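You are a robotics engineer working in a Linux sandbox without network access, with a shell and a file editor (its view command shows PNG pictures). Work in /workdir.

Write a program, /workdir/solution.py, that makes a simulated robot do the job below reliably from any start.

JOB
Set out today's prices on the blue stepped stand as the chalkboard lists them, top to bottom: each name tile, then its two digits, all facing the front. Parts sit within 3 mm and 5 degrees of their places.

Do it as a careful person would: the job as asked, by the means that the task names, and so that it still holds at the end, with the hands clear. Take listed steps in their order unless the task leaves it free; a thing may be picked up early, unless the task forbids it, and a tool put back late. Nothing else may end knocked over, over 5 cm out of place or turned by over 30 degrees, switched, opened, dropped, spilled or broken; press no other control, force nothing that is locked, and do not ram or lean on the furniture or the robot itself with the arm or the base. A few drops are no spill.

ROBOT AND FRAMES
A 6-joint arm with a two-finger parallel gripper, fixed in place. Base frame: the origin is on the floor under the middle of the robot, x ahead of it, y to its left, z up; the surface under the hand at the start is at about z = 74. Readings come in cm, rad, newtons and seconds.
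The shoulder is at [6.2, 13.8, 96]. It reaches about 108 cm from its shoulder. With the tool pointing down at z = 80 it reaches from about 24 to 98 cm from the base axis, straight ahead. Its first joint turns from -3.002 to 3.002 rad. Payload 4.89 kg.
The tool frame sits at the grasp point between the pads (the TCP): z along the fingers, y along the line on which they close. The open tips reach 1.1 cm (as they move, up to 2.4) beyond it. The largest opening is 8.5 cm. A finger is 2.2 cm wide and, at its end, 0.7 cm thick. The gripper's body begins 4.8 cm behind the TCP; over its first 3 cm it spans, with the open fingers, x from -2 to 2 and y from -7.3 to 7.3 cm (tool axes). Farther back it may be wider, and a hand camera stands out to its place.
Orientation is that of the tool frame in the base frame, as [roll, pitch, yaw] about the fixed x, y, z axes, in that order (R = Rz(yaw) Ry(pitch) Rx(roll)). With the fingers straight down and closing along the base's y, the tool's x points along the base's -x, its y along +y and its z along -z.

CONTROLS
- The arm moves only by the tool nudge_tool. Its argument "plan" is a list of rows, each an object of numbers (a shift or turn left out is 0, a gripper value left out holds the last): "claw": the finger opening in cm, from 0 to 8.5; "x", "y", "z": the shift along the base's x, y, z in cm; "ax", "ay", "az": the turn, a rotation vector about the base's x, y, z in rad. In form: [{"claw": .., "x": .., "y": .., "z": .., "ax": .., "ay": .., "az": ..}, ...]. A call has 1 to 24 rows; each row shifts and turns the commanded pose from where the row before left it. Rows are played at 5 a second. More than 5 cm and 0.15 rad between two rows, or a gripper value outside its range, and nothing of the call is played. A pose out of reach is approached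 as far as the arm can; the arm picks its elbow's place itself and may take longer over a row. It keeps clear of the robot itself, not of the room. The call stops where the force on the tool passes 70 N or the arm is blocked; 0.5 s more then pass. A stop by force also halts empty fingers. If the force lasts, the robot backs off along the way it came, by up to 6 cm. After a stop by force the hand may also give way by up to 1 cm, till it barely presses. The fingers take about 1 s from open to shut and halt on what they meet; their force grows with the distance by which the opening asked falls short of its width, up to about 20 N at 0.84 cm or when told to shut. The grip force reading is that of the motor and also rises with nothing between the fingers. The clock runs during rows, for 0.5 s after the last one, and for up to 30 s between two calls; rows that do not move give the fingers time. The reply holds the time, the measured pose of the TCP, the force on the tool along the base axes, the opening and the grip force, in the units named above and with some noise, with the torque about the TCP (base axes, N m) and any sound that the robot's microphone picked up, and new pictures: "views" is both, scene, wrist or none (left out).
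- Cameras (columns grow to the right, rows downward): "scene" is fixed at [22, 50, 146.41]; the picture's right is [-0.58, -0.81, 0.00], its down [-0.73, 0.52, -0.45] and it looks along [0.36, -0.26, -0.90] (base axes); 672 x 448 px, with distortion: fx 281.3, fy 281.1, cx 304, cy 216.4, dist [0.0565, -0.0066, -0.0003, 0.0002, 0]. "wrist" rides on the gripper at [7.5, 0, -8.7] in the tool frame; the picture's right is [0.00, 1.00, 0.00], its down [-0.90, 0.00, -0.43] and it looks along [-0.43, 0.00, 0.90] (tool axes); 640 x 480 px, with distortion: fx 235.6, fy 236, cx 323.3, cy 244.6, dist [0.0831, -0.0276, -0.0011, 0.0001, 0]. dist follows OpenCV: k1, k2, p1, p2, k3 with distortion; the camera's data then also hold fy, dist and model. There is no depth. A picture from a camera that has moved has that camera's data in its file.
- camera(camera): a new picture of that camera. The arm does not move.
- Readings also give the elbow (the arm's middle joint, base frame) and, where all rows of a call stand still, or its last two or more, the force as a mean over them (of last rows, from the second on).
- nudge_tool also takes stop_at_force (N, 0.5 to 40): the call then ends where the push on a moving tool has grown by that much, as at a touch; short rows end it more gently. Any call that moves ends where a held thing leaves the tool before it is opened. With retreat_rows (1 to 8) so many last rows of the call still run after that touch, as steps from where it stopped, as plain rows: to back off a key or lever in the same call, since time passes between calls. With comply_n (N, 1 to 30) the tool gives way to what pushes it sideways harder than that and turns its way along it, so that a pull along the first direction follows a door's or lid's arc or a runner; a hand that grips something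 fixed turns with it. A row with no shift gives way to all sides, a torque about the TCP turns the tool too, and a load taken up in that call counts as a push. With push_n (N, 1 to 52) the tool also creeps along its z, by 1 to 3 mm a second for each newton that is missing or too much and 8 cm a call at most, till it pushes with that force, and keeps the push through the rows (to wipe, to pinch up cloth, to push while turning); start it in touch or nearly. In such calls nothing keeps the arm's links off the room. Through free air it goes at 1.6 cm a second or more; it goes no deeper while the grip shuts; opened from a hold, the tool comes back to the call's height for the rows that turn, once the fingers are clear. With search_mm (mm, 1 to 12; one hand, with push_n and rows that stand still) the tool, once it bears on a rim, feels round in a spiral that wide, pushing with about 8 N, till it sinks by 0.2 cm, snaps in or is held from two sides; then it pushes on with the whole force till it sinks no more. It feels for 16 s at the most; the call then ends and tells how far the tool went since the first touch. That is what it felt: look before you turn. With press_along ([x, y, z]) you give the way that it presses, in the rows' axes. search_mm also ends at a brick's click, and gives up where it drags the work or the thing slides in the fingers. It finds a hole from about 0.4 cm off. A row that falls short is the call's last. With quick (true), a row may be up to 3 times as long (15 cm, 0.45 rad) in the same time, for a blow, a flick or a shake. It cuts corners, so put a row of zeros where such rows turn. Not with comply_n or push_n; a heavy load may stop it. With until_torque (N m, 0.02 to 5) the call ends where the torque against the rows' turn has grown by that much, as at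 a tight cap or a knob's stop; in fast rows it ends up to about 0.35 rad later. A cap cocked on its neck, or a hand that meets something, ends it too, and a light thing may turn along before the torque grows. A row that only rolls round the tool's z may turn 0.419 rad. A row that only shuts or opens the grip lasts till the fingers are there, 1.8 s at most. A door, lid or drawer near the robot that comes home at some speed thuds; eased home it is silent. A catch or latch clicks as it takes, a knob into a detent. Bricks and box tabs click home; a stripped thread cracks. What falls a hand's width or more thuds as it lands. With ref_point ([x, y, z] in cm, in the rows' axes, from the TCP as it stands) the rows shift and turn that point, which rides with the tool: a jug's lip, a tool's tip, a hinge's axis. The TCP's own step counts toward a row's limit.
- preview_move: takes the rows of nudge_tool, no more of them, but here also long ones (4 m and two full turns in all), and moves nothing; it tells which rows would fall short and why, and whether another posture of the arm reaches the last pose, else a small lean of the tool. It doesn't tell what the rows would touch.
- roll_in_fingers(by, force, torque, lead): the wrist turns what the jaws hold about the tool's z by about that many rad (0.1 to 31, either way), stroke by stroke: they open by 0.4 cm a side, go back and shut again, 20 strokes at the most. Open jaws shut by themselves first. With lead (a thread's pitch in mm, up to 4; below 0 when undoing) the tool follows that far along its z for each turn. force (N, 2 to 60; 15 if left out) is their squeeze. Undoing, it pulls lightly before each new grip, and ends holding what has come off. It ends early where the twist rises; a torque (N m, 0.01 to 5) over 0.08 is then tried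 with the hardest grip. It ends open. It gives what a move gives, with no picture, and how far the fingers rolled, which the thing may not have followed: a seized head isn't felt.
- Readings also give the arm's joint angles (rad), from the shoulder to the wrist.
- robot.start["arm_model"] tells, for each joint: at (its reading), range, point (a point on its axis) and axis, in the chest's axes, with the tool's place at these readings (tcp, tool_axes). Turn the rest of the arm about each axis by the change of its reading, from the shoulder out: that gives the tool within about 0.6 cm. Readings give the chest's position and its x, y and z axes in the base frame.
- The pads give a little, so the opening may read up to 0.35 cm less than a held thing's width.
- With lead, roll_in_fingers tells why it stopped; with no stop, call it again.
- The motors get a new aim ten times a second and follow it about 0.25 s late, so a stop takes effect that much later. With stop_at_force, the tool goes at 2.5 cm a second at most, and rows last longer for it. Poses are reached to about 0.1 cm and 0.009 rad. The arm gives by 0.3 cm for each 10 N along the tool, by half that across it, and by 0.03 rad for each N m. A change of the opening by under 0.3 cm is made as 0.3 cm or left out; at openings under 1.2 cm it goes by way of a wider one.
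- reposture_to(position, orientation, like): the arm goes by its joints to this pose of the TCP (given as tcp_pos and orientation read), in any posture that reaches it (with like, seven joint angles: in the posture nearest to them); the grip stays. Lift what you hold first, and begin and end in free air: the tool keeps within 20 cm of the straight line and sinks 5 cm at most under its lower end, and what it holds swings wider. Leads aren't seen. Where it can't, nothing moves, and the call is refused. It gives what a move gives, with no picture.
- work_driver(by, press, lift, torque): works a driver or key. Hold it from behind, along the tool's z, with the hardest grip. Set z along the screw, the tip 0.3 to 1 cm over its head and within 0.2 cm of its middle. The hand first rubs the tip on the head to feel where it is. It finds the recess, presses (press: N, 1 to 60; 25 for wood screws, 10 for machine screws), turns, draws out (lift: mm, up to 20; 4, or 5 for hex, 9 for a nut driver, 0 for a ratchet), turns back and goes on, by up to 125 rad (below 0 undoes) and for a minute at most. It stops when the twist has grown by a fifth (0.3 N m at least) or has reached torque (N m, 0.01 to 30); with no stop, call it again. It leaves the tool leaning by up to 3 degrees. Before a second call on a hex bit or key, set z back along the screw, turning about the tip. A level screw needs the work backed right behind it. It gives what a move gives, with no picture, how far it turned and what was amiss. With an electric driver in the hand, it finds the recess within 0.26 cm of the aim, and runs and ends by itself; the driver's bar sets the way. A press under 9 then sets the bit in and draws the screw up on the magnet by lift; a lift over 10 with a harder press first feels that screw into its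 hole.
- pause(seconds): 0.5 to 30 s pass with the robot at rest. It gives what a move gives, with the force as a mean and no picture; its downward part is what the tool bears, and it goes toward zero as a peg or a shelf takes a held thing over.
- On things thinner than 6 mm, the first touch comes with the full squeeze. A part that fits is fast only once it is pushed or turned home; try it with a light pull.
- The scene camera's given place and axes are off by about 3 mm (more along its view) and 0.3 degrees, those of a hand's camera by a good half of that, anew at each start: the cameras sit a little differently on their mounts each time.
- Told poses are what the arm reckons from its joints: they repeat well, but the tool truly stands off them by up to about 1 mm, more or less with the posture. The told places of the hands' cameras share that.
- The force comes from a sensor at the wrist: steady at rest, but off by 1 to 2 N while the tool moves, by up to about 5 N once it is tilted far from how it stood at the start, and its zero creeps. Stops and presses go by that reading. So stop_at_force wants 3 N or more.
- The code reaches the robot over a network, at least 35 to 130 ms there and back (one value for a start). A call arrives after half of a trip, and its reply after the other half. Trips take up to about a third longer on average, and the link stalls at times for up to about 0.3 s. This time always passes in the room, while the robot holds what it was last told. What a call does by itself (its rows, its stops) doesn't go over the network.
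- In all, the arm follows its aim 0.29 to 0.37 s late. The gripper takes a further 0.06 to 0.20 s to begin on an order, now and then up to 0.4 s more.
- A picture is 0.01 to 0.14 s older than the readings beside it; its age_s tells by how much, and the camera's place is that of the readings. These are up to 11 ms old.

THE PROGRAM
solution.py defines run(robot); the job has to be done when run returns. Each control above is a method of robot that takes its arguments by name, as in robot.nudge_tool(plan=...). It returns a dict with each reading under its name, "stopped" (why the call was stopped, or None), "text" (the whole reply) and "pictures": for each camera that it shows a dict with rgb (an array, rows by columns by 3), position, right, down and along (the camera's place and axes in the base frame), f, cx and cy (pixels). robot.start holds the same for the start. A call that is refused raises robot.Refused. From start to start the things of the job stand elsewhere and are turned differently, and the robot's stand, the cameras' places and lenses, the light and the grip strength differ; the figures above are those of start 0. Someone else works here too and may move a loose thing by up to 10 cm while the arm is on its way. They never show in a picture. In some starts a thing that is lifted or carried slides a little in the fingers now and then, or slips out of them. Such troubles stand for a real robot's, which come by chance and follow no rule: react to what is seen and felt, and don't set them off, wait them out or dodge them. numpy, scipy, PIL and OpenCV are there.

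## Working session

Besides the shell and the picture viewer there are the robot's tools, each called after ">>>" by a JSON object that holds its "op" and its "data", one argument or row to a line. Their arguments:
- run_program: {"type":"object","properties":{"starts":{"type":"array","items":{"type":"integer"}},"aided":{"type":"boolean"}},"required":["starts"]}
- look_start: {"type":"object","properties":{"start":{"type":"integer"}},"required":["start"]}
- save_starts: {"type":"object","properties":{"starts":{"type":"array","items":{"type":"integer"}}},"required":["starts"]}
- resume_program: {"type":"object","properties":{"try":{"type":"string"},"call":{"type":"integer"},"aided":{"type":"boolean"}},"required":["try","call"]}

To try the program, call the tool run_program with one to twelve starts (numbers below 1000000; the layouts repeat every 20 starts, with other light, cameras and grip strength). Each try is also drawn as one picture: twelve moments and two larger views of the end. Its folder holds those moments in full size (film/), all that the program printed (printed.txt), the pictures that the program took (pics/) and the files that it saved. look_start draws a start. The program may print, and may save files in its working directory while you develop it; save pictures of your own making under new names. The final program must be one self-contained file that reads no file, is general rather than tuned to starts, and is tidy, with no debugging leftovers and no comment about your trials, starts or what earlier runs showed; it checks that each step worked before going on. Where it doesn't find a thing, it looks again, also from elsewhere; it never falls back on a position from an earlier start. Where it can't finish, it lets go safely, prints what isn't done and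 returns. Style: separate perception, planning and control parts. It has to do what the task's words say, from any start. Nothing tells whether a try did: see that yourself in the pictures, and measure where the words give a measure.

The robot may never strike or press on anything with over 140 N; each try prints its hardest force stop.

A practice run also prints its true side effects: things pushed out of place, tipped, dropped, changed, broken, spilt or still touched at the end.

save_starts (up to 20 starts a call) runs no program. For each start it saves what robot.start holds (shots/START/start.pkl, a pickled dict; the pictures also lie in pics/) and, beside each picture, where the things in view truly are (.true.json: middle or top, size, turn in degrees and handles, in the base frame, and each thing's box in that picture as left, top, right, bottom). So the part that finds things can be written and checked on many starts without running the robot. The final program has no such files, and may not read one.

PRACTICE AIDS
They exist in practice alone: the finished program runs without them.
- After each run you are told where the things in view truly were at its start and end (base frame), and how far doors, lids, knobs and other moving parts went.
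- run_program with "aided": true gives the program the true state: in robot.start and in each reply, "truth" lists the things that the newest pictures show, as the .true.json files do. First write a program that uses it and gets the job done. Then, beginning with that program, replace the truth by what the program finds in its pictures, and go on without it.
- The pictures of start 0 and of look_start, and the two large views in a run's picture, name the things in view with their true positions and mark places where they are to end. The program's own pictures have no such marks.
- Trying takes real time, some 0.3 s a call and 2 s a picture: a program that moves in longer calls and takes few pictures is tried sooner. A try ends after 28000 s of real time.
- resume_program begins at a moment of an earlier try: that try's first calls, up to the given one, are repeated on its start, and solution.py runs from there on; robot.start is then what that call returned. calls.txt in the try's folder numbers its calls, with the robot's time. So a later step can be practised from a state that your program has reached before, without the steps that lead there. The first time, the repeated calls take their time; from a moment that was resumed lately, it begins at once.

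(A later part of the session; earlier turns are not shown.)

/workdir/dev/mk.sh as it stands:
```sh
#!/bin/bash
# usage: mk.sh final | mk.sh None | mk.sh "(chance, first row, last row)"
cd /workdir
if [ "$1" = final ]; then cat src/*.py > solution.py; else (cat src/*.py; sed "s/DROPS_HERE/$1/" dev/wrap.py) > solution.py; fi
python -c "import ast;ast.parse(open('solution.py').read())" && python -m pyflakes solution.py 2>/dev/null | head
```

```bash
cd /workdir; cat src/70_ctl.py src/80_survey.py src/90_job.py
```

```text
# =============================================================================================
# Control: the arm
# =============================================================================================

class Arm:
    """Moves the tool, and keeps track of the pose last commanded and of what it carries."""

    def __init__(self, robot, planner):
        self.robot, self.planner = robot, planner
        self.reply = robot.start
        self.aim = tool_pose(robot.start)
        self.mount = np.zeros(6)
        self.load = Boxes()

    @property
    def pose(self):
        return tool_pose(self.reply)

    @property
    def opening(self):
        return self.reply["width"]

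    def shape(self, opening=None):
        """The hand and its load, with the room that the fingers sweep to another opening."""
        openings = [self.opening] if opening is None else [self.opening, opening]
        return hand_boxes(max(openings), min(openings)) + self.load

    def play(self, rows, **options):
        self.reply = self.robot.nudge_tool(plan=rows, **options)
        if self.reply["stopped"] or apart(self.aim, self.pose) > 0.8:
            self.aim = self.pose
            return False
        return True

    def follow(self, waypoints, opening=None, stride=4.6, **options):
        """Go straight through the waypoints. False where the move ended early."""
        poses = [self.aim]
        for waypoint in waypoints:
            poses += self.planner.kinematics.between(poses[-1], waypoint, stride)
        for first in range(0, len(poses) - 1, 24):
            piece = poses[first:first + 25]
            rows = []
            for before, after in zip(piece, piece[1:]):
                spin = Rotation.from_matrix(after[:3, :3] @ before[:3, :3].T).as_rotvec()
                values = np.r_[after[:3, 3] - before[:3, 3], spin]
                rows.append(dict(zip(("x", "y", "z", "ax", "ay", "az"), values.tolist())))
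            if opening is not None:
                rows[0]["claw"] = float(opening)
            self.aim = piece[-1]
            if not self.play(rows, **options):
                return False
        return True

    def go(self, pose, opening=None, to_slot=False):
        """Go to a pose by a route that is clear of things."""
        route = self.planner.route(self.aim, pose, self.shape(opening), to_slot)
        return route is not None and self.follow(route, opening)

    def home_in(self, pose, point=(0, 0, 0)):
        """Go to a pose close by, and make up for how far a point of the tool ends beside its aim."""
        moved = self.follow([pose], stride=1.2)
        for _ in range(3):
            x, y, _ = carry(pose, point) - carry(self.pose, point)
            if not moved or np.hypot(x, y) < 0.045:
                break
            moved = self.play([{"x": 0.6 * x, "y": 0.6 * y}])
        return moved

    def feel_for_slot(self):
        self.play([{"z": 0.0}] * 4, push_n=6, search_mm=3, press_along=[0, 0, -1])
        self.aim = self.pose

    def drag(self, shift):
        """Press lightly along the fingers, and keep on pressing while the tool shifts."""
        self.play([{"z": 0.0}] * 2, push_n=3.5)
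        self.aim = self.pose
        self.follow([make_pose(shift) @ self.aim], stride=0.26, push_n=3.5)
        self.aim = self.pose

    def set_fingers(self, opening):
        self.play([{"claw": float(opening)}])

    def holds(self, width):
        return abs(self.opening - (width - 0.1)) < 0.4

    def shoot(self):
        self.play([{"z": 0.0}], views="wrist")

    def view(self, between_fingers=False):
        """The last wrist picture. Of what lies between the fingers, they hide nothing."""
        parts = hand_parts(self.opening)[:1 if between_fingers else None]
        return View(self.reply["pictures"]["wrist"], [carry(self.pose, part) for part in parts],
                    self.mount)

    def look(self):
        self.shoot()
        return self.view()

    def look_at(self, target, wishes):
        """Views of a target, one for each (heading, elevation, distance) that can be had."""
        views = []
        for wish in wishes:
            pose = self.planner.vantage(target, *wish, self.shape(FULL_OPEN))
            if pose is not None and self.go(pose, None if len(self.load.poses) else FULL_OPEN):
                views.append(self.look())
        return views

    def scene_view(self):
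        return View(self.robot.camera(camera="scene")["pictures"]["scene"])


# =============================================================================================
# Control: looking around
# =============================================================================================

QUARTER = np.pi / 2


class NotDone(Exception):
    """The job cannot go on."""


class Surveyor:
    """Takes the pictures that perception needs, and keeps the world up to date with them."""

    def __init__(self, arm, world):
        self.arm, self.world = arm, world
        self.bearing = 0.0      # in which direction the work lies
        self.gallery = []       # the views that show what the table looks like

    def overview(self, swing=0.0, height=112.0):
        """Three wide views of the table from the hand, held high."""
        views = []
        for side, tilt in ((0.45, 0.3), (0.0, 0.5), (-0.45, 0.3)):
            heading = self.bearing + swing + side
            if self.arm.go(make_pose(turn("z", heading) @ (54, 0, height), hand_rotation(heading, tilt))):
                views.append(self.arm.look())
        return views

    def survey(self):
        """Find the stand, the board and the racks, and settle which tile goes where."""
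        scene = View(self.arm.reply["pictures"]["scene"])
        stand = find_stand([scene, self.arm.view()])
        for swing, height in ((0.0, 112.0), (0.3, 118.0), (-0.3, 118.0), (0.7, 112.0), (-0.7, 112.0)):
            if stand is not None:
                self.bearing = np.arctan2(*carry(stand, STAND_MIDDLE)[1::-1])
            wide = self.overview(swing, height)
            stand = find_stand([scene] + wide)
            if stand is not None and self.sketch(stand, scene, wide) and self.measure_stand(wide):
                break
        else:
            raise NotDone("the stand, the board and the two racks were not all found")
        self.gallery += wide
        for change in (0.0, 0.3, -0.3, 0.55):
            entries = self.read_prices(wide, change)
            if all([self.read_rack(kind, change) for kind in TILE_LENGTH]) and entries:
                chosen = match_tiles(entries, self.world.tiles)
                if chosen:
                    break
        else:
            raise NotDone("the board and the tiles could not be read")
        for slot, tile in chosen.items():
            tile.slot = slot
        self.world.backdrop = backdrop_colours(self.gallery, self.world)

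    def sketch(self, stand, scene, wide):
        """Rough poses of the board and the racks, good enough to keep clear of them."""
        board = find_board(wide)
        racks = {kind: find_rack([scene] + wide, kind, rack_places(kind),
                                 carry(stand, STAND_MIDDLE), 45.0, yaw_of(stand), QUARTER)
                 for kind in TILE_LENGTH}
        if board is None or any(rack is None for rack in racks.values()):
            return False
        world = self.world
        world.stand, world.board, world.racks = stand, fit_board(wide, board).pose, racks
        world.tiles = [Tile(kind, place, pose=shifted(rack, place))
                       for kind, rack in racks.items() for place in rack_places(kind)]
        return True

    def measure_stand(self, wide):
        """Fit the stand, and with it how the hand camera sits on its mount."""
        stand, yaw = self.world.stand, yaw_of(self.world.stand)
        close = self.arm.look_at(carry(stand, STAND_MIDDLE), [
            (yaw, 1.3, 22), (yaw + QUARTER, 1.2, 22), (yaw + 2 * QUARTER, 1.3, 22)])
        if len(close) < 2:
            return False
        fit = fit_stand(wide + close, centre_stand(close, stand), (6, 4, 2.5, 2),
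                        (1, 1, 0, 0, 0, 0.05), self.world.tile_boxes(), self.arm.mount)
        if fit.share < 0.6:
            return False
        self.world.move_stand(fit.pose)
        self.arm.mount = fit.mount
        self.gallery += close
        return True

    def find_stand_again(self):
        wide = self.overview()
        stand = find_stand(wide + [self.arm.scene_view()])
        if stand is not None:
            self.world.move_stand(stand)
        if stand is None or not self.measure_stand(wide):
            raise NotDone("the stand was not found again")

    def read_prices(self, wide, change):
        facing = yaw_of(self.world.board) + QUARTER + change
        views = self.arm.look_at(self.world.board[:3, 3], [(facing, 0.75, 38), (facing + 0.35, 0.55, 40)])
        self.world.board = fit_board(wide + views, self.world.board).pose
        return read_board(views, self.world)

    def measure_rack(self, kind, tiles, change=0.0):
        """Fit a rack by the tiles that stand in it. Returns the views, or None without a fit."""
        rack, places = self.world.racks[kind], np.array([tile.place for tile in tiles])
        facing = yaw_of(rack) + QUARTER + change
        views = self.arm.look_at(carry(rack, (0, 0, 3.4)), [(facing, 1.35, 29)])
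        for side in (-6, 6):
            views += self.arm.look_at(carry(rack, (side, 0, 3.4)), [(facing, 0.92, 25)])
        rack = find_rack(views, kind, places, rack[:2, 3], 13.0, yaw_of(rack), 0.6) if views else None
        fit = None if rack is None else fit_rack(views, kind, rack, places)
        if fit is None or not fit.good:
            return None
        self.world.racks[kind] = fit.pose
        for tile in tiles:
            tile.pose = self.world.home(tile)
        return views

    def read_rack(self, kind, change):
        """Learn the paint and the print of each tile in a rack, from the side that shows it."""
        tiles = [tile for tile in self.world.tiles if tile.kind == kind]
        for _ in range(2):
            views = self.measure_rack(kind, tiles, change)
            if views is None:
                return False
            self.gallery += views
            for tile in tiles:
                tile.paint = paint_colours(views, tile, self.world)
                tile.print = tile_ink(views, tile, tile.pose, self.world)
            if 2 * sum(lettering(tile.print) is not None for tile in tiles) > len(tiles):
                return True
            self.world.racks[kind] = self.world.racks[kind] @ upright(0, 0, 0, np.pi)
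        return False

    def confirm(self, tile, views):
        """Whether these views show the tile about where it is thought to be; refines its pose."""
        fit = track_tile(views, tile, tile.pose, self.world, resting_wander(tile.pose))
        if fit.good and agree(fit.pose, tile.pose, 0.7, 12):
            tile.pose = fit.pose
            return True
        return False

    def check_grip(self, move):
        """Look how the held tile sits in the fingers, and note it in the move. False if unclear."""
        self.arm.shoot()
        tile, tool = move.tile, self.arm.pose
        fit = track_tile([self.arm.view(between_fingers=True)], tile, tool @ np.linalg.inv(move.grip),
                         self.world, gripped_wander(move.grip), SAGS)
        if fit.good:
            move.grip = np.linalg.inv(fit.pose) @ tool
            self.arm.load = tile.box(np.linalg.inv(move.grip))
        return fit.good

    def check_stand(self):
        """The stand as the last picture shows it, or None where it is not as thought."""
        cover = self.world.tile_boxes() + self.arm.load.at(self.arm.pose)
        fit = fit_stand([self.arm.view()], self.world.stand, (4, 2.5, 2),
                        (0.15, 0.15, 0.05, 0, 0, 0.003), cover)
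        return fit.pose if fit.share > 0.55 or fit.seen < 10 else None

    def find_again(self, tile):
        """Look for a mislaid tile: in its rack, near where it was last seen, then all over."""
        if np.linalg.norm(tile.last_seen - self.world.home(tile)[:3, 3]) < 1.0:
            views = self.measure_rack(tile.kind, self.world.in_rack(tile.kind) + [tile])
            if views and self.confirm(tile, views) and shows_print(views, tile, self.world):
                return True
            tile.pose = None
        tried = []
        for views in self.searches(tile.last_seen):
            found = [(np.linalg.norm(place - tile.last_seen) - 30 * score, place) for view in views
                     for score, place in stray_places(view, tile, self.world)]
            for _, place in sorted(found, key=lambda entry: entry[0])[:4]:
                if all(np.linalg.norm(place - old) > 3.0 for old in tried):
                    tried.append(place)
                    if self.examine(tile, place):
                        return True
        return False

    def searches(self, place):
        heading = np.arctan2(place[1], place[0])
        yield self.arm.look_at(place, [(heading, 1.35, 30)])
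        yield self.arm.look_at(place, [(heading + side, 1.0, 32) for side in (-1.6, 1.6)])
        yield self.overview()
        yield self.overview(0.7) + self.overview(-0.7) + [self.arm.scene_view()]

    def examine(self, tile, place):
        """Find how a tile lies near this place, and which way round. False if it is not there."""
        heading, views = np.arctan2(place[1], place[0]), []
        for sides in ((0.0, -1.2, 1.2), (2.3, -2.3)):
            views += self.arm.look_at(place, [(heading + side, 1.1, 23) for side in sides])
            fit = solve_tile(views, tile, self.world, place) if len(views) > 1 else None
            if fit is None or fit.fill < 0 or fit.share < 0.3:
                return False
            if fit.good and fit.share > 0.55 and self.world.has_room(tile, fit.pose):
                tile.pose = settled(fit.pose, tile.half)
                return self.read_tile(tile, views)
        return False

    def read_tile(self, tile, views):
        """Settle which way round a tile is. False where its print shows it to be another one."""
        world = self.world
        tile.pose, tile.up_known = orient_tile(views, tile, tile.pose, world)
        for back in (tile.pose[:3, 1], -tile.pose[:3, 1]):
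            if not tile.up_known and abs(back[2]) < 0.8:
                wish = (np.arctan2(back[1], back[0]), 0.8, 21)
                views = views + self.arm.look_at(tile.pose[:3, 3], [wish])
                tile.pose, tile.up_known = orient_tile(views, tile, tile.pose, world)
        real = identify(views, tile, world)
        if real is not tile:
            pose = tile.pose
            tile.mislay(tile.last_seen)
            real.pose, real.up_known = orient_tile(views, real, pose, world)
        return real is tile

    def inspect(self):
        """Look over the stand and the spare tiles; mislay each that is not seen as it should be."""
        world = self.world
        groups = [([tile for tile in world.others() if tile.slot], world.stand, STAND_MIDDLE)]
        groups += [([tile for tile in world.others() if not tile.slot and tile.kind == kind],
                    rack, (0, 0, 3.4)) for kind, rack in world.racks.items()]
        for tiles, frame, middle in groups:
            facing = yaw_of(frame) + QUARTER
            views = self.arm.look_at(carry(frame, middle), [(facing + side, 0.85, 29) for side in (-0.4, 0.4)])
            for tile in tiles if views else ():
                if not shows_print(views, tile, world):
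                    tile.mislay(tile.pose[:3, 3])


# =============================================================================================
# Control: handling the tiles
# =============================================================================================

CARRY_Z = TABLE_Z + RACK_FLOOR + TILE_HIGH + 2.3    # a carried tile's foot clears the racks' tiles
MOVES_PER_TILE, TRIES_PER_SLOT, ROUNDS = 20, 4, 3


class Setter:
    """Brings tiles to their goals."""

    def __init__(self, arm, planner, surveyor, world):
        self.arm, self.planner, self.surveyor, self.world = arm, planner, surveyor, world

    def bring(self, tile):
        """Get a tile to its goal from wherever and however it lies. True if it then stands so."""
        setbacks = Counter()
        for _ in range(MOVES_PER_TILE):
            if tile.pose is None and not self.surveyor.find_again(tile):
                break
            if self.world.in_place(tile):
                return True
            means, move = self.planner.next_move(tile, setbacks)
            if move is None:
                break
            if isinstance(move, Nudge):
                setbacks[means] += not self.nudge(move)
            else:
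                setbacks[means] += not (self.take(move) and self.set_down(move))
            if move.tile is not tile and move.tile.pose is None:
                self.surveyor.find_again(move.tile)
        return self.world.in_place(tile)

    def come_to(self, tile, grip, opening):
        """Look at a tile from close by, then bring the fingers to it. Returns the pose aimed at.

        Returns None where the tile is not seen as thought. Either way it then counts as mislaid.
        """
        arm, tool = self.arm, None
        if (arm.go(shifted(tile.pose @ grip, (0, 0, -HOVER)), opening)
                and self.surveyor.confirm(tile, [arm.look()])):
            tool = tile.pose @ grip
            arm.home_in(shifted(tool, (0, 0, -3.0)))
            arm.follow([tool], stride=0.4, stop_at_force=5)
        tile.mislay(tile.pose[:3, 3])
        return tool

    def nudge(self, nudge):
        """Drag or push a tile. True if it is then found to have moved."""
        arm, tile, before = self.arm, nudge.tile, nudge.tile.pose
        tool = self.come_to(tile, nudge.tool, 0.0)
        if tool is None:
            return False
        if apart(arm.pose, tool) < 0.8:
            if nudge.pressed:
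                arm.drag(nudge.shift)
            else:
                arm.follow([make_pose(nudge.shift) @ arm.aim], stride=0.2, stop_at_force=6)
            tile.mislay(tile.last_seen + 0.7 * nudge.shift)
        arm.follow([shifted(arm.aim, (0, 0, -HOVER))], stride=2.0)
        return self.surveyor.find_again(tile) and not agree(tile.pose, before, 0.7, 8)

    def take(self, move):
        """Grip and lift a tile. True if the fingers got hold of it."""
        arm, tile = self.arm, move.tile
        lift = max(CARRY_Z - lowest_point(tile.pose, tile.half), 3.0)
        tool = self.come_to(tile, move.grip, move.opening)
        if tool is None:
            return False
        if apart(arm.pose, tool) < 0.4:
            arm.set_fingers(0)
        if not arm.holds(move.width) or apart(arm.pose, tool) > 0.6:
            self.let_go(move.opening)
            return False
        arm.load = tile.box(np.linalg.inv(move.grip))
        arm.follow([raised(tool, 2.5), self.planner.lifted(tool, tool[2, 3] + lift)], stride=2.5)
        return True

    def let_go(self, opening):
        self.arm.set_fingers(opening)
        self.arm.load = Boxes()
        self.arm.follow([shifted(self.arm.aim, (0, 0, -HOVER))], stride=2.0)

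    def set_down(self, move):
        """Stand the held tile where the move says (True) or, failing that, on the bare table."""
        arm, wanted = self.arm, move.spot
        for attempt in range(2 * TRIES_PER_SLOT):
            if not arm.holds(move.width):
                break
            if attempt == TRIES_PER_SLOT or not self.planner.can_set(move):
                move.spot = self.planner.parking_spot(move, arm.aim)
                if move.spot is None:
                    break
            if self.try_to_set(move, attempt):
                self.release(move)
                return move.spot is wanted
        move.tile.mislay(np.r_[arm.pose[:2, 3], TABLE_Z + 3.0])
        if arm.holds(move.width):
            self.abandon(move.opening)
        else:
            arm.load = Boxes()
            arm.follow([self.planner.lifted(arm.aim, arm.aim[2, 3] + 3.0)])
        return False

    def try_to_set(self, move, attempt):
        """Lower the held tile. True if it is then seen to stand right; else it is raised again."""
        arm, world, surveyor, tile = self.arm, self.world, self.surveyor, move.tile
        to_slot = move.spot is None and tile.slot is not None
        target = move.target(world)
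        if not arm.go(raised(target @ move.grip, OVER + 0.5 * attempt), to_slot=to_slot and not attempt):
            return False
        seen = surveyor.check_grip(move)
        if not arm.holds(move.width) or not self.planner.can_set(move) or (to_slot and not seen):
            return False
        if to_slot:
            stand = surveyor.check_stand()
            if stand is None:
                surveyor.find_stand_again()
                return False
            target = seated_pose(stand, *tile.slot)
        tool = target @ move.grip
        foot = carry(np.linalg.inv(tool), np.r_[target[:2, 3], lowest_point(target, tile.half)])
        if self.lower(tool, foot, SLOT_DEEP if move.spot is None else 0.0, feel=attempt > 0):
            seen = surveyor.check_grip(move)
            seated = seen and agree(arm.pose @ np.linalg.inv(move.grip), target, 0.45, 8)
            if arm.holds(move.width) and (seated or move.spot is not None):
                return True
        if arm.holds(move.width):
            arm.follow([raised(arm.aim, 2.5)], stride=1.0)
        return False

    def lower(self, tool, foot, depth, feel):
        """Go down by touch, through a rim `depth` higher if there is one. True if it got down."""
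        arm = self.arm

        def height():
            return arm.pose[2, 3] - tool[2, 3]

        if not arm.home_in(raised(tool, depth + 0.6 if depth else 1.5), foot):
            return False
        if depth:
            arm.follow([raised(tool, depth - 0.6)], stride=0.2, stop_at_force=3.5)
            if height() > depth - 0.4 and feel and arm.opening > 1.0:
                arm.feel_for_slot()
            if height() > depth - 0.4:
                return False
        arm.follow([raised(arm.aim, -height() - 0.2)], stride=0.2, stop_at_force=5 if depth else 3.5)
        return height() < (0.4 if depth else 1.5)

    def release(self, move):
        """Let go of a tile that stands, and look whether it stays so."""
        tile = move.tile
        self.let_go(move.width + RELEASE if move.spot is None else move.opening)
        tile.pose = move.target(self.world)
        if not self.surveyor.confirm(tile, [self.arm.look()]):
            tile.mislay(tile.pose[:3, 3])
        elif not tile.up_known:
            self.surveyor.read_tile(tile, [])

    def abandon(self, opening):
        """Lower what the hand holds till it touches, on the bare table if it can, and let go."""
        arm = self.arm
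        arm.go(make_pose((*carry(self.world.stand, (6, -14, 0))[:2], CARRY_Z + 10), arm.aim[:3, :3]))
        arm.follow([raised(arm.aim, TABLE_Z - arm.aim[2, 3])], stride=0.3, stop_at_force=3.5)
        self.let_go(opening)


# =============================================================================================
# The job
# =============================================================================================

def undone(world):
    """The tiles that are not as they should be: those for the stand in order, then spares."""
    return sorted((tile for tile in world.tiles if not world.in_place(tile)),
                  key=lambda tile: (-tile.slot[0], tile.slot[1]) if tile.slot else (1, 0))


def set_out(setter, world):
    """Bring each tile in turn. One that cannot be brought waits till the others are done."""
    failures = Counter()
    for _ in range(2 * len(world.tiles)):
        tile = min(undone(world), key=lambda tile: failures[tile], default=None)
        if tile is None or failures[tile] > 1:
            return
        failures[tile] += not setter.bring(tile)


def describe(tile):
    if tile.slot is None:
        return f"a spare {tile.kind} tile is not back in its rack"
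    part = ("name", "first digit", "second digit")[tile.slot[1]]
    return f"the {part} of line {STEPS - tile.slot[0]} is not in its slot"


def run(robot):
    world = World()
    planner = Planner(Kinematics(robot.start), world)
    arm = Arm(robot, planner)
    surveyor = Surveyor(arm, world)
    setter = Setter(arm, planner, surveyor, world)
    problems = []
    try:
        surveyor.survey()
        for _ in range(ROUNDS):
            set_out(setter, world)
            surveyor.inspect()
            if not undone(world):
                break
    except (NotDone, robot.Refused) as trouble:
        problems.append(str(trouble))
        if len(arm.load.poses):
            setter.abandon(arm.opening + 1.0)
    arm.go(planner.kinematics.rest_tool)
    problems += [describe(tile) for tile in undone(world)]
    print("Not done: " + "; ".join(problems) if problems else "The prices are set out.")
```

```bash
cd /workdir; cat dev/wrap.py; cat dev/sum.sh
```

```text
# ------------------------------------------------------------------ development wrapper
import pickle as _pk, inspect as _ins, contextlib as _ctx, traceback as _tb, time as _time, functools as _ft
_DROPS = DROPS_HERE
_S = {}
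def _ps(p): return None if p is None else f'({p[0,3]:.2f},{p[1,3]:.2f},{p[2,3]:.2f},y{np.degrees(yaw_of(p)):.1f},up{np.round(p[2,:3],2).tolist()})'
def _tag():
    names=[f.function for f in _ins.stack(0)][2:]
    return '/'.join(n for n in names[::-1] if n not in('run','_run','w','play','follow','shoot','look','keep','nudge_tool','<module>','<listcomp>','main','runpy') and not n.startswith('_'))
def _tn(t): return f'{t.kind[0]}{_S["world"].tiles.index(t)}{t.slot}'
class Spy:
    def __init__(s,robot): s.r=robot; s.start=robot.start; s.Refused=robot.Refused; s.log=[]; s.last=robot.start; s.keep(robot.start,{})
    def keep(s,r,kw):
        q={k:v for k,v in r.items() if k!='pictures'}
        q['pictures']={k:{a:b for a,b in p.items() if a!='rgb'} for k,p in r.get('pictures',{}).items()}
        q['tag']=_tag() or 'start'; q['kw']=kw; s.log.append(q); s.last=r
        if q['pictures'] and 'world' in _S:
            w=_S['world'];q['world']=dict(stand=w.stand,board=w.board,racks=dict(w.racks),tiles=[(t.pose,t.up_known) for t in w.tiles],mount=_S['arm'].mount if 'arm' in _S else None,cur=_S.get('cur'),grip=_S['move'].grip if _S.get('move') else None)
        if r.get('stopped'): print(f'    [{len(s.log)-1}] STOP',q['tag'][-40:],r['clock'],r['stopped'][:70],r['tcp_pos'],r['wrist_force'],r['width'])
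        return r
    def nudge_tool(s,**kw):
        if _DROPS and _S.get('drop') and ('try_to_set/go' in _tag() or _tag().endswith('take') and 'stop_at_force' not in kw and len(_S['arm'].load.poses)) :
            n=_S['drop']-len(kw['plan'])
            if n<=0:
                k=max(_S['drop']-1,0);plan=kw['plan'];_S['drop']=0
                if k: s.keep(s.r.nudge_tool(plan=plan[:k]),dict(plan=plan[:k]))
                print('    DEV opens the fingers at',s.last['tcp_pos'])
                rows=[dict(plan[k],claw=min(8.5,s.last['width']+1.5))]+plan[k+1:k+3]
                s.keep(s.r.nudge_tool(plan=rows),dict(plan=rows))
                r=s.keep(s.r.nudge_tool(plan=[dict(z=2.)]),dict(plan=[dict(z=2.)]));r['stopped']='dev drop';return r
            _S['drop']=n
        return s.keep(s.r.nudge_tool(**kw),kw)
    def camera(s,**kw): return s.keep(s.r.camera(**kw),kw)
def _log(owner,name,fmt):
    g=globals();f=getattr(owner,name) if owner else g[name]
    def w(*a,**k):
        t=_time.process_time();r=f(*a,**k)
        m=fmt(a,r)
        if m: print(f'  [{len(_S["spy"].log)-1}] {name}',m,f'{_time.process_time()-t:.1f}s' if _time.process_time()-t>.5 else '',flush=True)
        return r
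    setattr(owner,name,w) if owner else g.__setitem__(name,w)
def _fit(f): return f'share {f.share:.2f} n{f.matched} fill {f.fill:.2f}'+('' if f.good else ' BAD')
def _d(a,b):
    d=np.linalg.inv(a)@b;return f'd {np.round(d[:3,3]*10,1).tolist()}mm {np.round(np.degrees(Rotation.from_matrix(d[:3,:3]).as_rotvec()),1).tolist()}deg'
_log(None,'track_tile',lambda a,r:f'{_ins.stack(0)[3].function}/{_ins.stack(0)[2].function} {_tn(a[1])} {_fit(r)} {_d(a[2],r.pose)}')
_log(None,'solve_tile',lambda a,r:f'{_tn(a[1])} {len(a[0])} views {_fit(r)} {_ps(r.pose)} gap {a[1].box(r.pose).gaps(a[2].boxes(a[1]))[0]:.2f}')
_log(None,'stray_places',lambda a,r:str([(round(s,2),p.round().tolist()) for s,p in r]))
_log(None,'orient_tile',lambda a,r:f'{_ps(r[0])} {r[1]} {[round(ink_likeness(tile_ink(a[0],a[1],a[2]@h,a[3]),a[1].print),2) for h in HALF_TURNS]}')
_log(None,'fit_stand',lambda a,r:f'{_fit(r)} {_d(a[1],r.pose)}'+('' if r.mount is None else f' {_ps(r.pose)} mount {r.mount.round(3).tolist()}'))
_log(None,'fit_board',lambda a,r:f'{_fit(r)} {_ps(r.pose)}')
_log(None,'fit_rack',lambda a,r:f'{a[1]} {len(a[0])} views {_fit(r)} {_ps(r.pose)} {_d(a[2],r.pose)}')
_log(None,'search_pose',lambda a,r:f'{_ins.stack(0)[2].function} {r[0]:.2f} {_ps(r[1])}' if a[7]<.5 else '')
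_log(None,'linear_sum_assignment',lambda a,r:f'costs {a[0][r].round(2).tolist()} cols {r[1].tolist()} next {[round(float(min(c for c in row if c>v+1e-9)),2) if (row>v).any() else 0 for row,v in zip(a[0],a[0][r])]}')
_log(None,'read_board',lambda a,r:'' if r else 'NONE')
_log(Planner,'route',lambda a,r:'' if r else f'NONE {_ps(a[1])} {_ps(a[2])}')
_log(Planner,'vantage',lambda a,r:'' if r is not None else f'NONE {a[1].round(1)} {a[2:5]}')
_log(Planner,'can_set',lambda a,r:'' if r or _ins.stack(0)[2].function=='direct_move' else 'NO')
_log(Planner,'parking_spot',lambda a,r:str(_ps(r)))
_log(None,'shows_print',lambda a,r:(lambda l:f'{_tn(a[1])} {l:.2f} {r}' if l<.88 or not r else '')(ink_likeness(tile_ink(a[0],a[1],a[1].pose,a[2]),a[1].print)))
_log(Arm,'home_in',lambda a,r:f'{((carry(a[0].pose,a[2])-carry(a[1],a[2]))*10).round(1)}' if _ins.stack(0)[2].function=='lower' else '')
_log(Setter,'lower',lambda a,r:f'{"ok" if r else "FAILED"} {_d(a[1],a[0].arm.pose)} F {a[0].arm.reply["wrist_force"]}')
_log(Arm,'feel_for_slot',lambda a,r:a[0].reply['text'].split('\n')[-1][:120])
_rng=np.random.default_rng(int(_time.time()))
def _nm(a,r):
    me,r=r;t=a[1] if r is None else r.tile
    if isinstance(r,Nudge): return f'DRAG {me.__name__} {_tn(t)} from {_ps(t.pose)} by {r.shift.round(1)}'
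    _S['cur']=_S['world'].tiles.index(t);_S['move']=r
    if _DROPS and r is not None and r.spot is None and t not in _S.setdefault('dropped',[]) and _rng.random()<_DROPS[0]:
        _S['dropped'].append(t);_S['drop']=int(_rng.integers(*_DROPS[1:]))
    else: _S['drop']=0
    return f'MOVE {me.__name__[:3]} {_tn(t)} t={_S["spy"].last["clock"]} from {_ps(t.pose)} known {t.up_known} '+('NONE' if r is None else f'w{r.width:.1f} o{r.opening:.1f} side {r.grip[0,0]:.1f} tilt {np.degrees(tilt_of(t.pose@r.grip)):.0f} to {_ps(r.spot)}')
_log(Planner,'next_move',_nm)
_si=Setter.__init__
def _init(s,arm,planner,surveyor,world): _S.update(arm=arm,world=world);_si(s,arm,planner,surveyor,world)
Setter.__init__=_init
_run=run
def run(robot):
    spy=_S['spy']=Spy(robot)
    with open('out.txt','w') as o, _ctx.redirect_stdout(o):
        try: _run(spy)
        except Exception: print('CRASH',_tb.format_exc())
        finally:
            w=_S['world'];print('END clock',spy.last['clock'],'calls',len(spy.log))
            _pk.dump(spy.log,open('log.pkl','wb'))
            _pk.dump(dict(stand=w.stand,board=w.board,racks=w.racks,backdrop=w.backdrop,mount=_S['arm'].mount,tiles=[dict(t.__dict__,paint=None if t.paint is None else t.paint.astype(np.float32)) for t in w.tiles]),open('world.pkl','wb'))
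    print(''.join(open('out.txt').readlines()[-2:])[:400])
#!/bin/bash
# the unusual lines of a run's log
for d in "$@"; do echo "== $d"; grep -vE "home_in|search_pose|fit_stand share (0.[7-9]|1.0).*deg $|(confirm|check_grip).*share (0.[6-9]|1.0).*fill (0.[6-9]|1.0).*d \[-?[01]\.[0-9], -?[01]\.[0-9], -?[01]\.[0-9]\]|lower ok|STOP.*try_to_set/lower.*changed by|MOVE.*,77.40,.*known True w1.4 o3.4.*tilt 0 to None" $d/out.txt | sed 's/up\[-\?0.0, -\?0.0, 1.0\]/U/g' | cut -c1-${W:-190} | head -${N:-60}; done
```

```bash
cd /workdir; dev/mk.sh None; wc -l solution.py
```

```text
2336 solution.py
```

>>> {"op": "run_program", "data": {
  "starts": [2,11,7,8]
}}

```text
start 2: the program ran to its end; ended at 1595 s after 954 calls; force stops 0; side effects: none; picture: runs/013_start2/film.png
truly, at the start (base frame, cm): lime name tile middle [33.4, 59.9, 77.4], turned -36.0 degrees; orange name tile middle [44.0, 52.4, 77.4], turned -36.0 degrees; tomato name tile middle [37.5, 65.6, 77.4], turned -36.0 degrees; onion name tile middle [48.1, 58.1, 77.4], turned -36.0 degrees; cassava name tile middle [52.1, 63.7, 77.4], turned -36.0 degrees; number five tile middle [60.9, 9.1, 77.4], turned -23.0 degrees; number three tile middle [66.9, 6.6, 77.4], turned -23.0 degrees; number zero tile middle [73.0, 4.0, 77.4], turned -23.0 degrees; number eight tile middle [79.1, 1.4, 77.4], turned -23.0 degrees; number two tile middle [63.6, 15.6, 77.4], turned -23.0 degrees; number five tile middle [69.7, 13.0, 77.4], turned -23.0 degrees; number seven tile middle [75.7, 10.4, 77.4], turned -23.0 degrees; number eight tile middle [81.8, 7.8, 77.4], turned -23.0 degrees; number four tile middle [72.4, 19.4, 77.4], turned -23.0 degrees; number five tile middle [78.5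, 16.8, 77.4], turned -23.0 degrees; cabbage name tile middle [41.6, 71.3, 77.4], turned -36.0 degrees
truly, at the end (base frame, cm): lime name tile middle [54.9, 42.4, 82.8], turned -45.0 degrees; orange name tile middle [48.6, 36.2, 78.4], turned -45.0 degrees; tomato name tile middle [61.1, 48.6, 87.2], turned -45.0 degrees; onion name tile middle [51.7, 39.3, 80.6], turned -45.0 degrees; cassava name tile middle [58.0, 45.5, 85.0], turned -45.0 degrees; number five tile middle [57.5, 33.5, 80.6], turned -45.0 degrees; number three tile middle [54.5, 30.5, 78.4], turned -45.0 degrees; number zero tile middle [64.0, 33.4, 82.8], turned -45.0 degrees; number eight tile middle [66.9, 42.9, 87.2], turned -45.0 degrees; number two tile middle [67.0, 36.6, 85.0], turned -45.0 degrees; number five tile middle [57.7, 27.1, 78.4], turned -45.0 degrees; number seven tile middle [60.6, 36.6, 82.8], turned -45.0 degrees; number eight tile middle [60.8, 30.3, 80.6], turned -45.0 degrees; number four tile middle [63.8, 39.7, 85.0], turned -45.0 degrees; number five tile middle [70.1, 39.5, 87.2], turned -45.0 degrees; cabbage name tile middle [41.6, 71.3, 77.4], turned -36.0 degrees
The prices are set out.
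END clock 1594.6 calls 955

start 11: the program ran to its end; ended at 642 s after 399 calls; force stops 0; side effects: none; picture: runs/013_start11/film.png
truly, at the start (base frame, cm): lime name tile middle [31.0, 52.6, 77.4], turned -57.0 degrees; orange name tile middle [38.0, 41.6, 77.4], turned -57.0 degrees; tomato name tile middle [36.9, 56.4, 77.4], turned -57.0 degrees; onion name tile middle [43.9, 45.4, 77.4], turned -57.0 degrees; cassava name tile middle [49.8, 49.2, 77.4], turned -57.0 degrees; number five tile middle [77.6, 21.1, 77.4], turned -72.0 degrees; number three tile middle [79.6, 14.8, 77.4], turned -72.0 degrees; number zero tile middle [81.7, 8.6, 77.4], turned -72.0 degrees; number eight tile middle [83.7, 2.3, 77.4], turned -72.0 degrees; number two tile middle [84.2, 23.3, 77.4], turned -72.0 degrees; number five tile middle [86.3, 17.0, 77.4], turned -72.0 degrees; number seven tile middle [88.3, 10.8, 77.4], turned -72.0 degrees; number eight tile middle [90.4, 4.5, 77.4], turned -72.0 degrees; number four tile middle [92.9, 19.2, 77.4], turned -72.0 degrees; number five tile middle [95.0, 12.9, 77.4], turned -72.0 degrees
truly, at the end (base frame, cm): lime name tile middle [62.0, 42.4, 82.8], turned -45.0 degrees; orange name tile middle [55.7, 36.2, 78.4], turned -45.0 degrees; tomato name tile middle [68.2, 48.7, 87.2], turned -45.0 degrees; onion name tile middle [58.8, 39.3, 80.6], turned -45.0 degrees; cassava name tile middle [65.1, 45.5, 85.0], turned -45.0 degrees; number five tile middle [64.6, 33.5, 80.6], turned -45.0 degrees; number three tile middle [61.5, 30.4, 78.4], turned -45.0 degrees; number zero tile middle [71.0, 33.4, 82.8], turned -45.0 degrees; number eight tile middle [73.9, 42.9, 87.2],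 turned -45.0 degrees; number two tile middle [74.1, 36.5, 85.0], turned -45.0 degrees; number five tile middle [77.2, 39.6, 87.2], turned -45.0 degrees; number seven tile middle [67.7, 36.6, 82.8], turned -45.0 degrees; number eight tile middle [67.9, 30.3, 80.6], turned -45.0 degrees; number four tile middle [70.8, 39.7, 85.0], turned -45.0 degrees; number five tile middle [64.7, 27.1, 78.4], turned -45.0 degrees
The prices are set out.
END clock 642.1 calls 400

start 7: the program ran to its end; ended at 605 s after 373 calls; force stops 0; side effects: none; picture: runs/013_start7/film.png
truly, at the start (base frame, cm): lime name tile middle [29.6, 56.2, 77.4], turned -43.0 degrees; orange name tile middle [39.0, 47.2, 77.4], turned -43.0 degrees; tomato name tile middle [34.4, 61.2, 77.4], turned -43.0 degrees; onion name tile middle [43.9, 52.3, 77.4], turned -43.0 degrees; cassava name tile middle [48.7, 57.4, 77.4], turned -43.0 degrees; number five tile middle [65.4, 12.8, 77.4], turned -44.0 degrees; number three tile middle [70.2, 8.2, 77.4], turned -44.0 degrees; number zero tile middle [74.9, 3.7, 77.4], turned -44.0 degrees; number eight tile middle [79.7, -0.9, 77.4], turned -44.0 degrees; number two tile middle [70.2, 17.9, 77.4], turned -44.0 degrees; number five tile middle [75.0, 13.3, 77.4], turned -44.0 degrees; number seven tile middle [79.8, 8.8, 77.4], turned -44.0 degrees; number eight tile middle [84.5, 4.2, 77.4], turned -44.0 degrees; number four tile middle [79.8, 18.4, 77.4], turned -44.0 degrees; number five tile middle [84.6, 13.8, 77.4], turned -44.0 degrees; number one tile middle [75.0, 22.9, 77.4], turned -44.0 degrees
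truly, at the end (base frame, cm): lime name tile middle [54.9, 42.4, 82.8], turned -45.0 degrees; orange name tile middle [48.7, 36.2, 78.4], turned -45.0 degrees; tomato name tile middle [61.2, 48.6, 87.2], turned -45.0 degrees; onion name tile middle [51.7, 39.3, 80.6], turned -45.0 degrees; cassava name tile middle [57.9, 45.5, 85.0], turned -45.0 degrees; number five tile middle [57.6, 33.5, 80.6], turned -45.0 degrees; number three tile middle [54.5, 30.4, 78.4], turned -45.0 degrees; number zero tile middle [63.9, 33.4, 82.8], turned -45.0 degrees; number eight tile middle [66.9, 42.8, 87.2], turned -45.0 degrees; number two tile middle [67.0, 36.4, 85.0], turned -45.0 degrees; number five tile middle [57.7, 27.1, 78.4], turned -45.0 degrees; number seven tile middle [60.7, 36.6, 82.8], turned -45.0 degrees; number eight tile middle [60.9, 30.3, 80.6], turned -45.0 degrees; number four tile middle [63.9, 39.7, 85.0], turned -45.0 degrees; number five tile middle [70.1, 39.6, 87.2], turned -45.0 degrees; number one tile middle [75.0, 22.9, 77.4], turned -44.0 degrees
The prices are set out.
END clock 604.9 calls 374

start 8: the program ran to its end; ended at 602 s after 351 calls; force stops 0; side effects: none; picture: runs/013_start8/film.png
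truly, at the start (base frame, cm): lime name tile middle [24.5, 67.9, 77.4], turned -78.0 degrees; orange name tile middle [27.2, 55.2, 77.4], turned -78.0 degrees; tomato name tile middle [31.4, 69.4, 77.4], turned -78.0 degrees; onion name tile middle [34.1, 56.6, 77.4], turned -78.0 degrees; cassava name tile middle [40.9, 58.1, 77.4], turned -78.0 degrees; number five tile middle [61.1, 16.6, 77.4], turned -45.0 degrees; number three tile middle [65.8, 12.0, 77.4], turned -45.0 degrees; number zero tile middle [70.4, 7.3, 77.4], turned -45.0 degrees; number eight tile middle [75.1, 2.6, 77.4], turned -45.0 degrees; number two tile middle [66.0, 21.6, 77.4], turned -45.0 degrees; number five tile middle [70.7, 16.9, 77.4], turned -45.0 degrees; number seven tile middle [75.4, 12.3, 77.4], turned -45.0 degrees; number eight tile middle [80.0, 7.6, 77.4], turned -45.0 degrees; number four tile middle [75.6, 21.9, 77.4], turned -45.0 degrees; number five tile middle [80.3, 17.2, 77.4], turned -45.0 degrees
truly, at the end (base frame, cm): lime name tile middle [51.4, 45.9, 82.8], turned -45.0 degrees; orange name tile middle [45.1, 39.7, 78.4], turned -45.0 degrees; tomato name tile middle [57.6, 52.2, 87.2], turned -45.0 degrees; onion name tile middle [48.3, 42.8, 80.6], turned -45.0 degrees; cassava name tile middle [54.5, 49.0, 85.0], turned -45.0 degrees; number five tile middle [54.1, 30.7, 78.4], turned -45.0 degrees; number three tile middle [50.9, 33.9, 78.4], turned -45.0 degrees; number zero tile middle [60.3, 36.9, 82.8], turned -45.0 degrees; number eight tile middle [63.4, 46.4, 87.2], turned -45.0 degrees; number two tile middle [63.5, 40.0, 85.0], turned -46.0 degrees; number five tile middle [66.6, 43.1, 87.2], turned -45.0 degrees; number seven tile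 middle [57.2, 40.2, 82.8], turned -45.0 degrees; number eight tile middle [57.3, 33.8, 80.6], turned -45.0 degrees; number four tile middle [60.2, 43.3, 85.0], turned -45.0 degrees; number five tile middle [54.0, 37.1, 80.6], turned -45.0 degrees
The prices are set out.
END clock 602.0 calls 352
```

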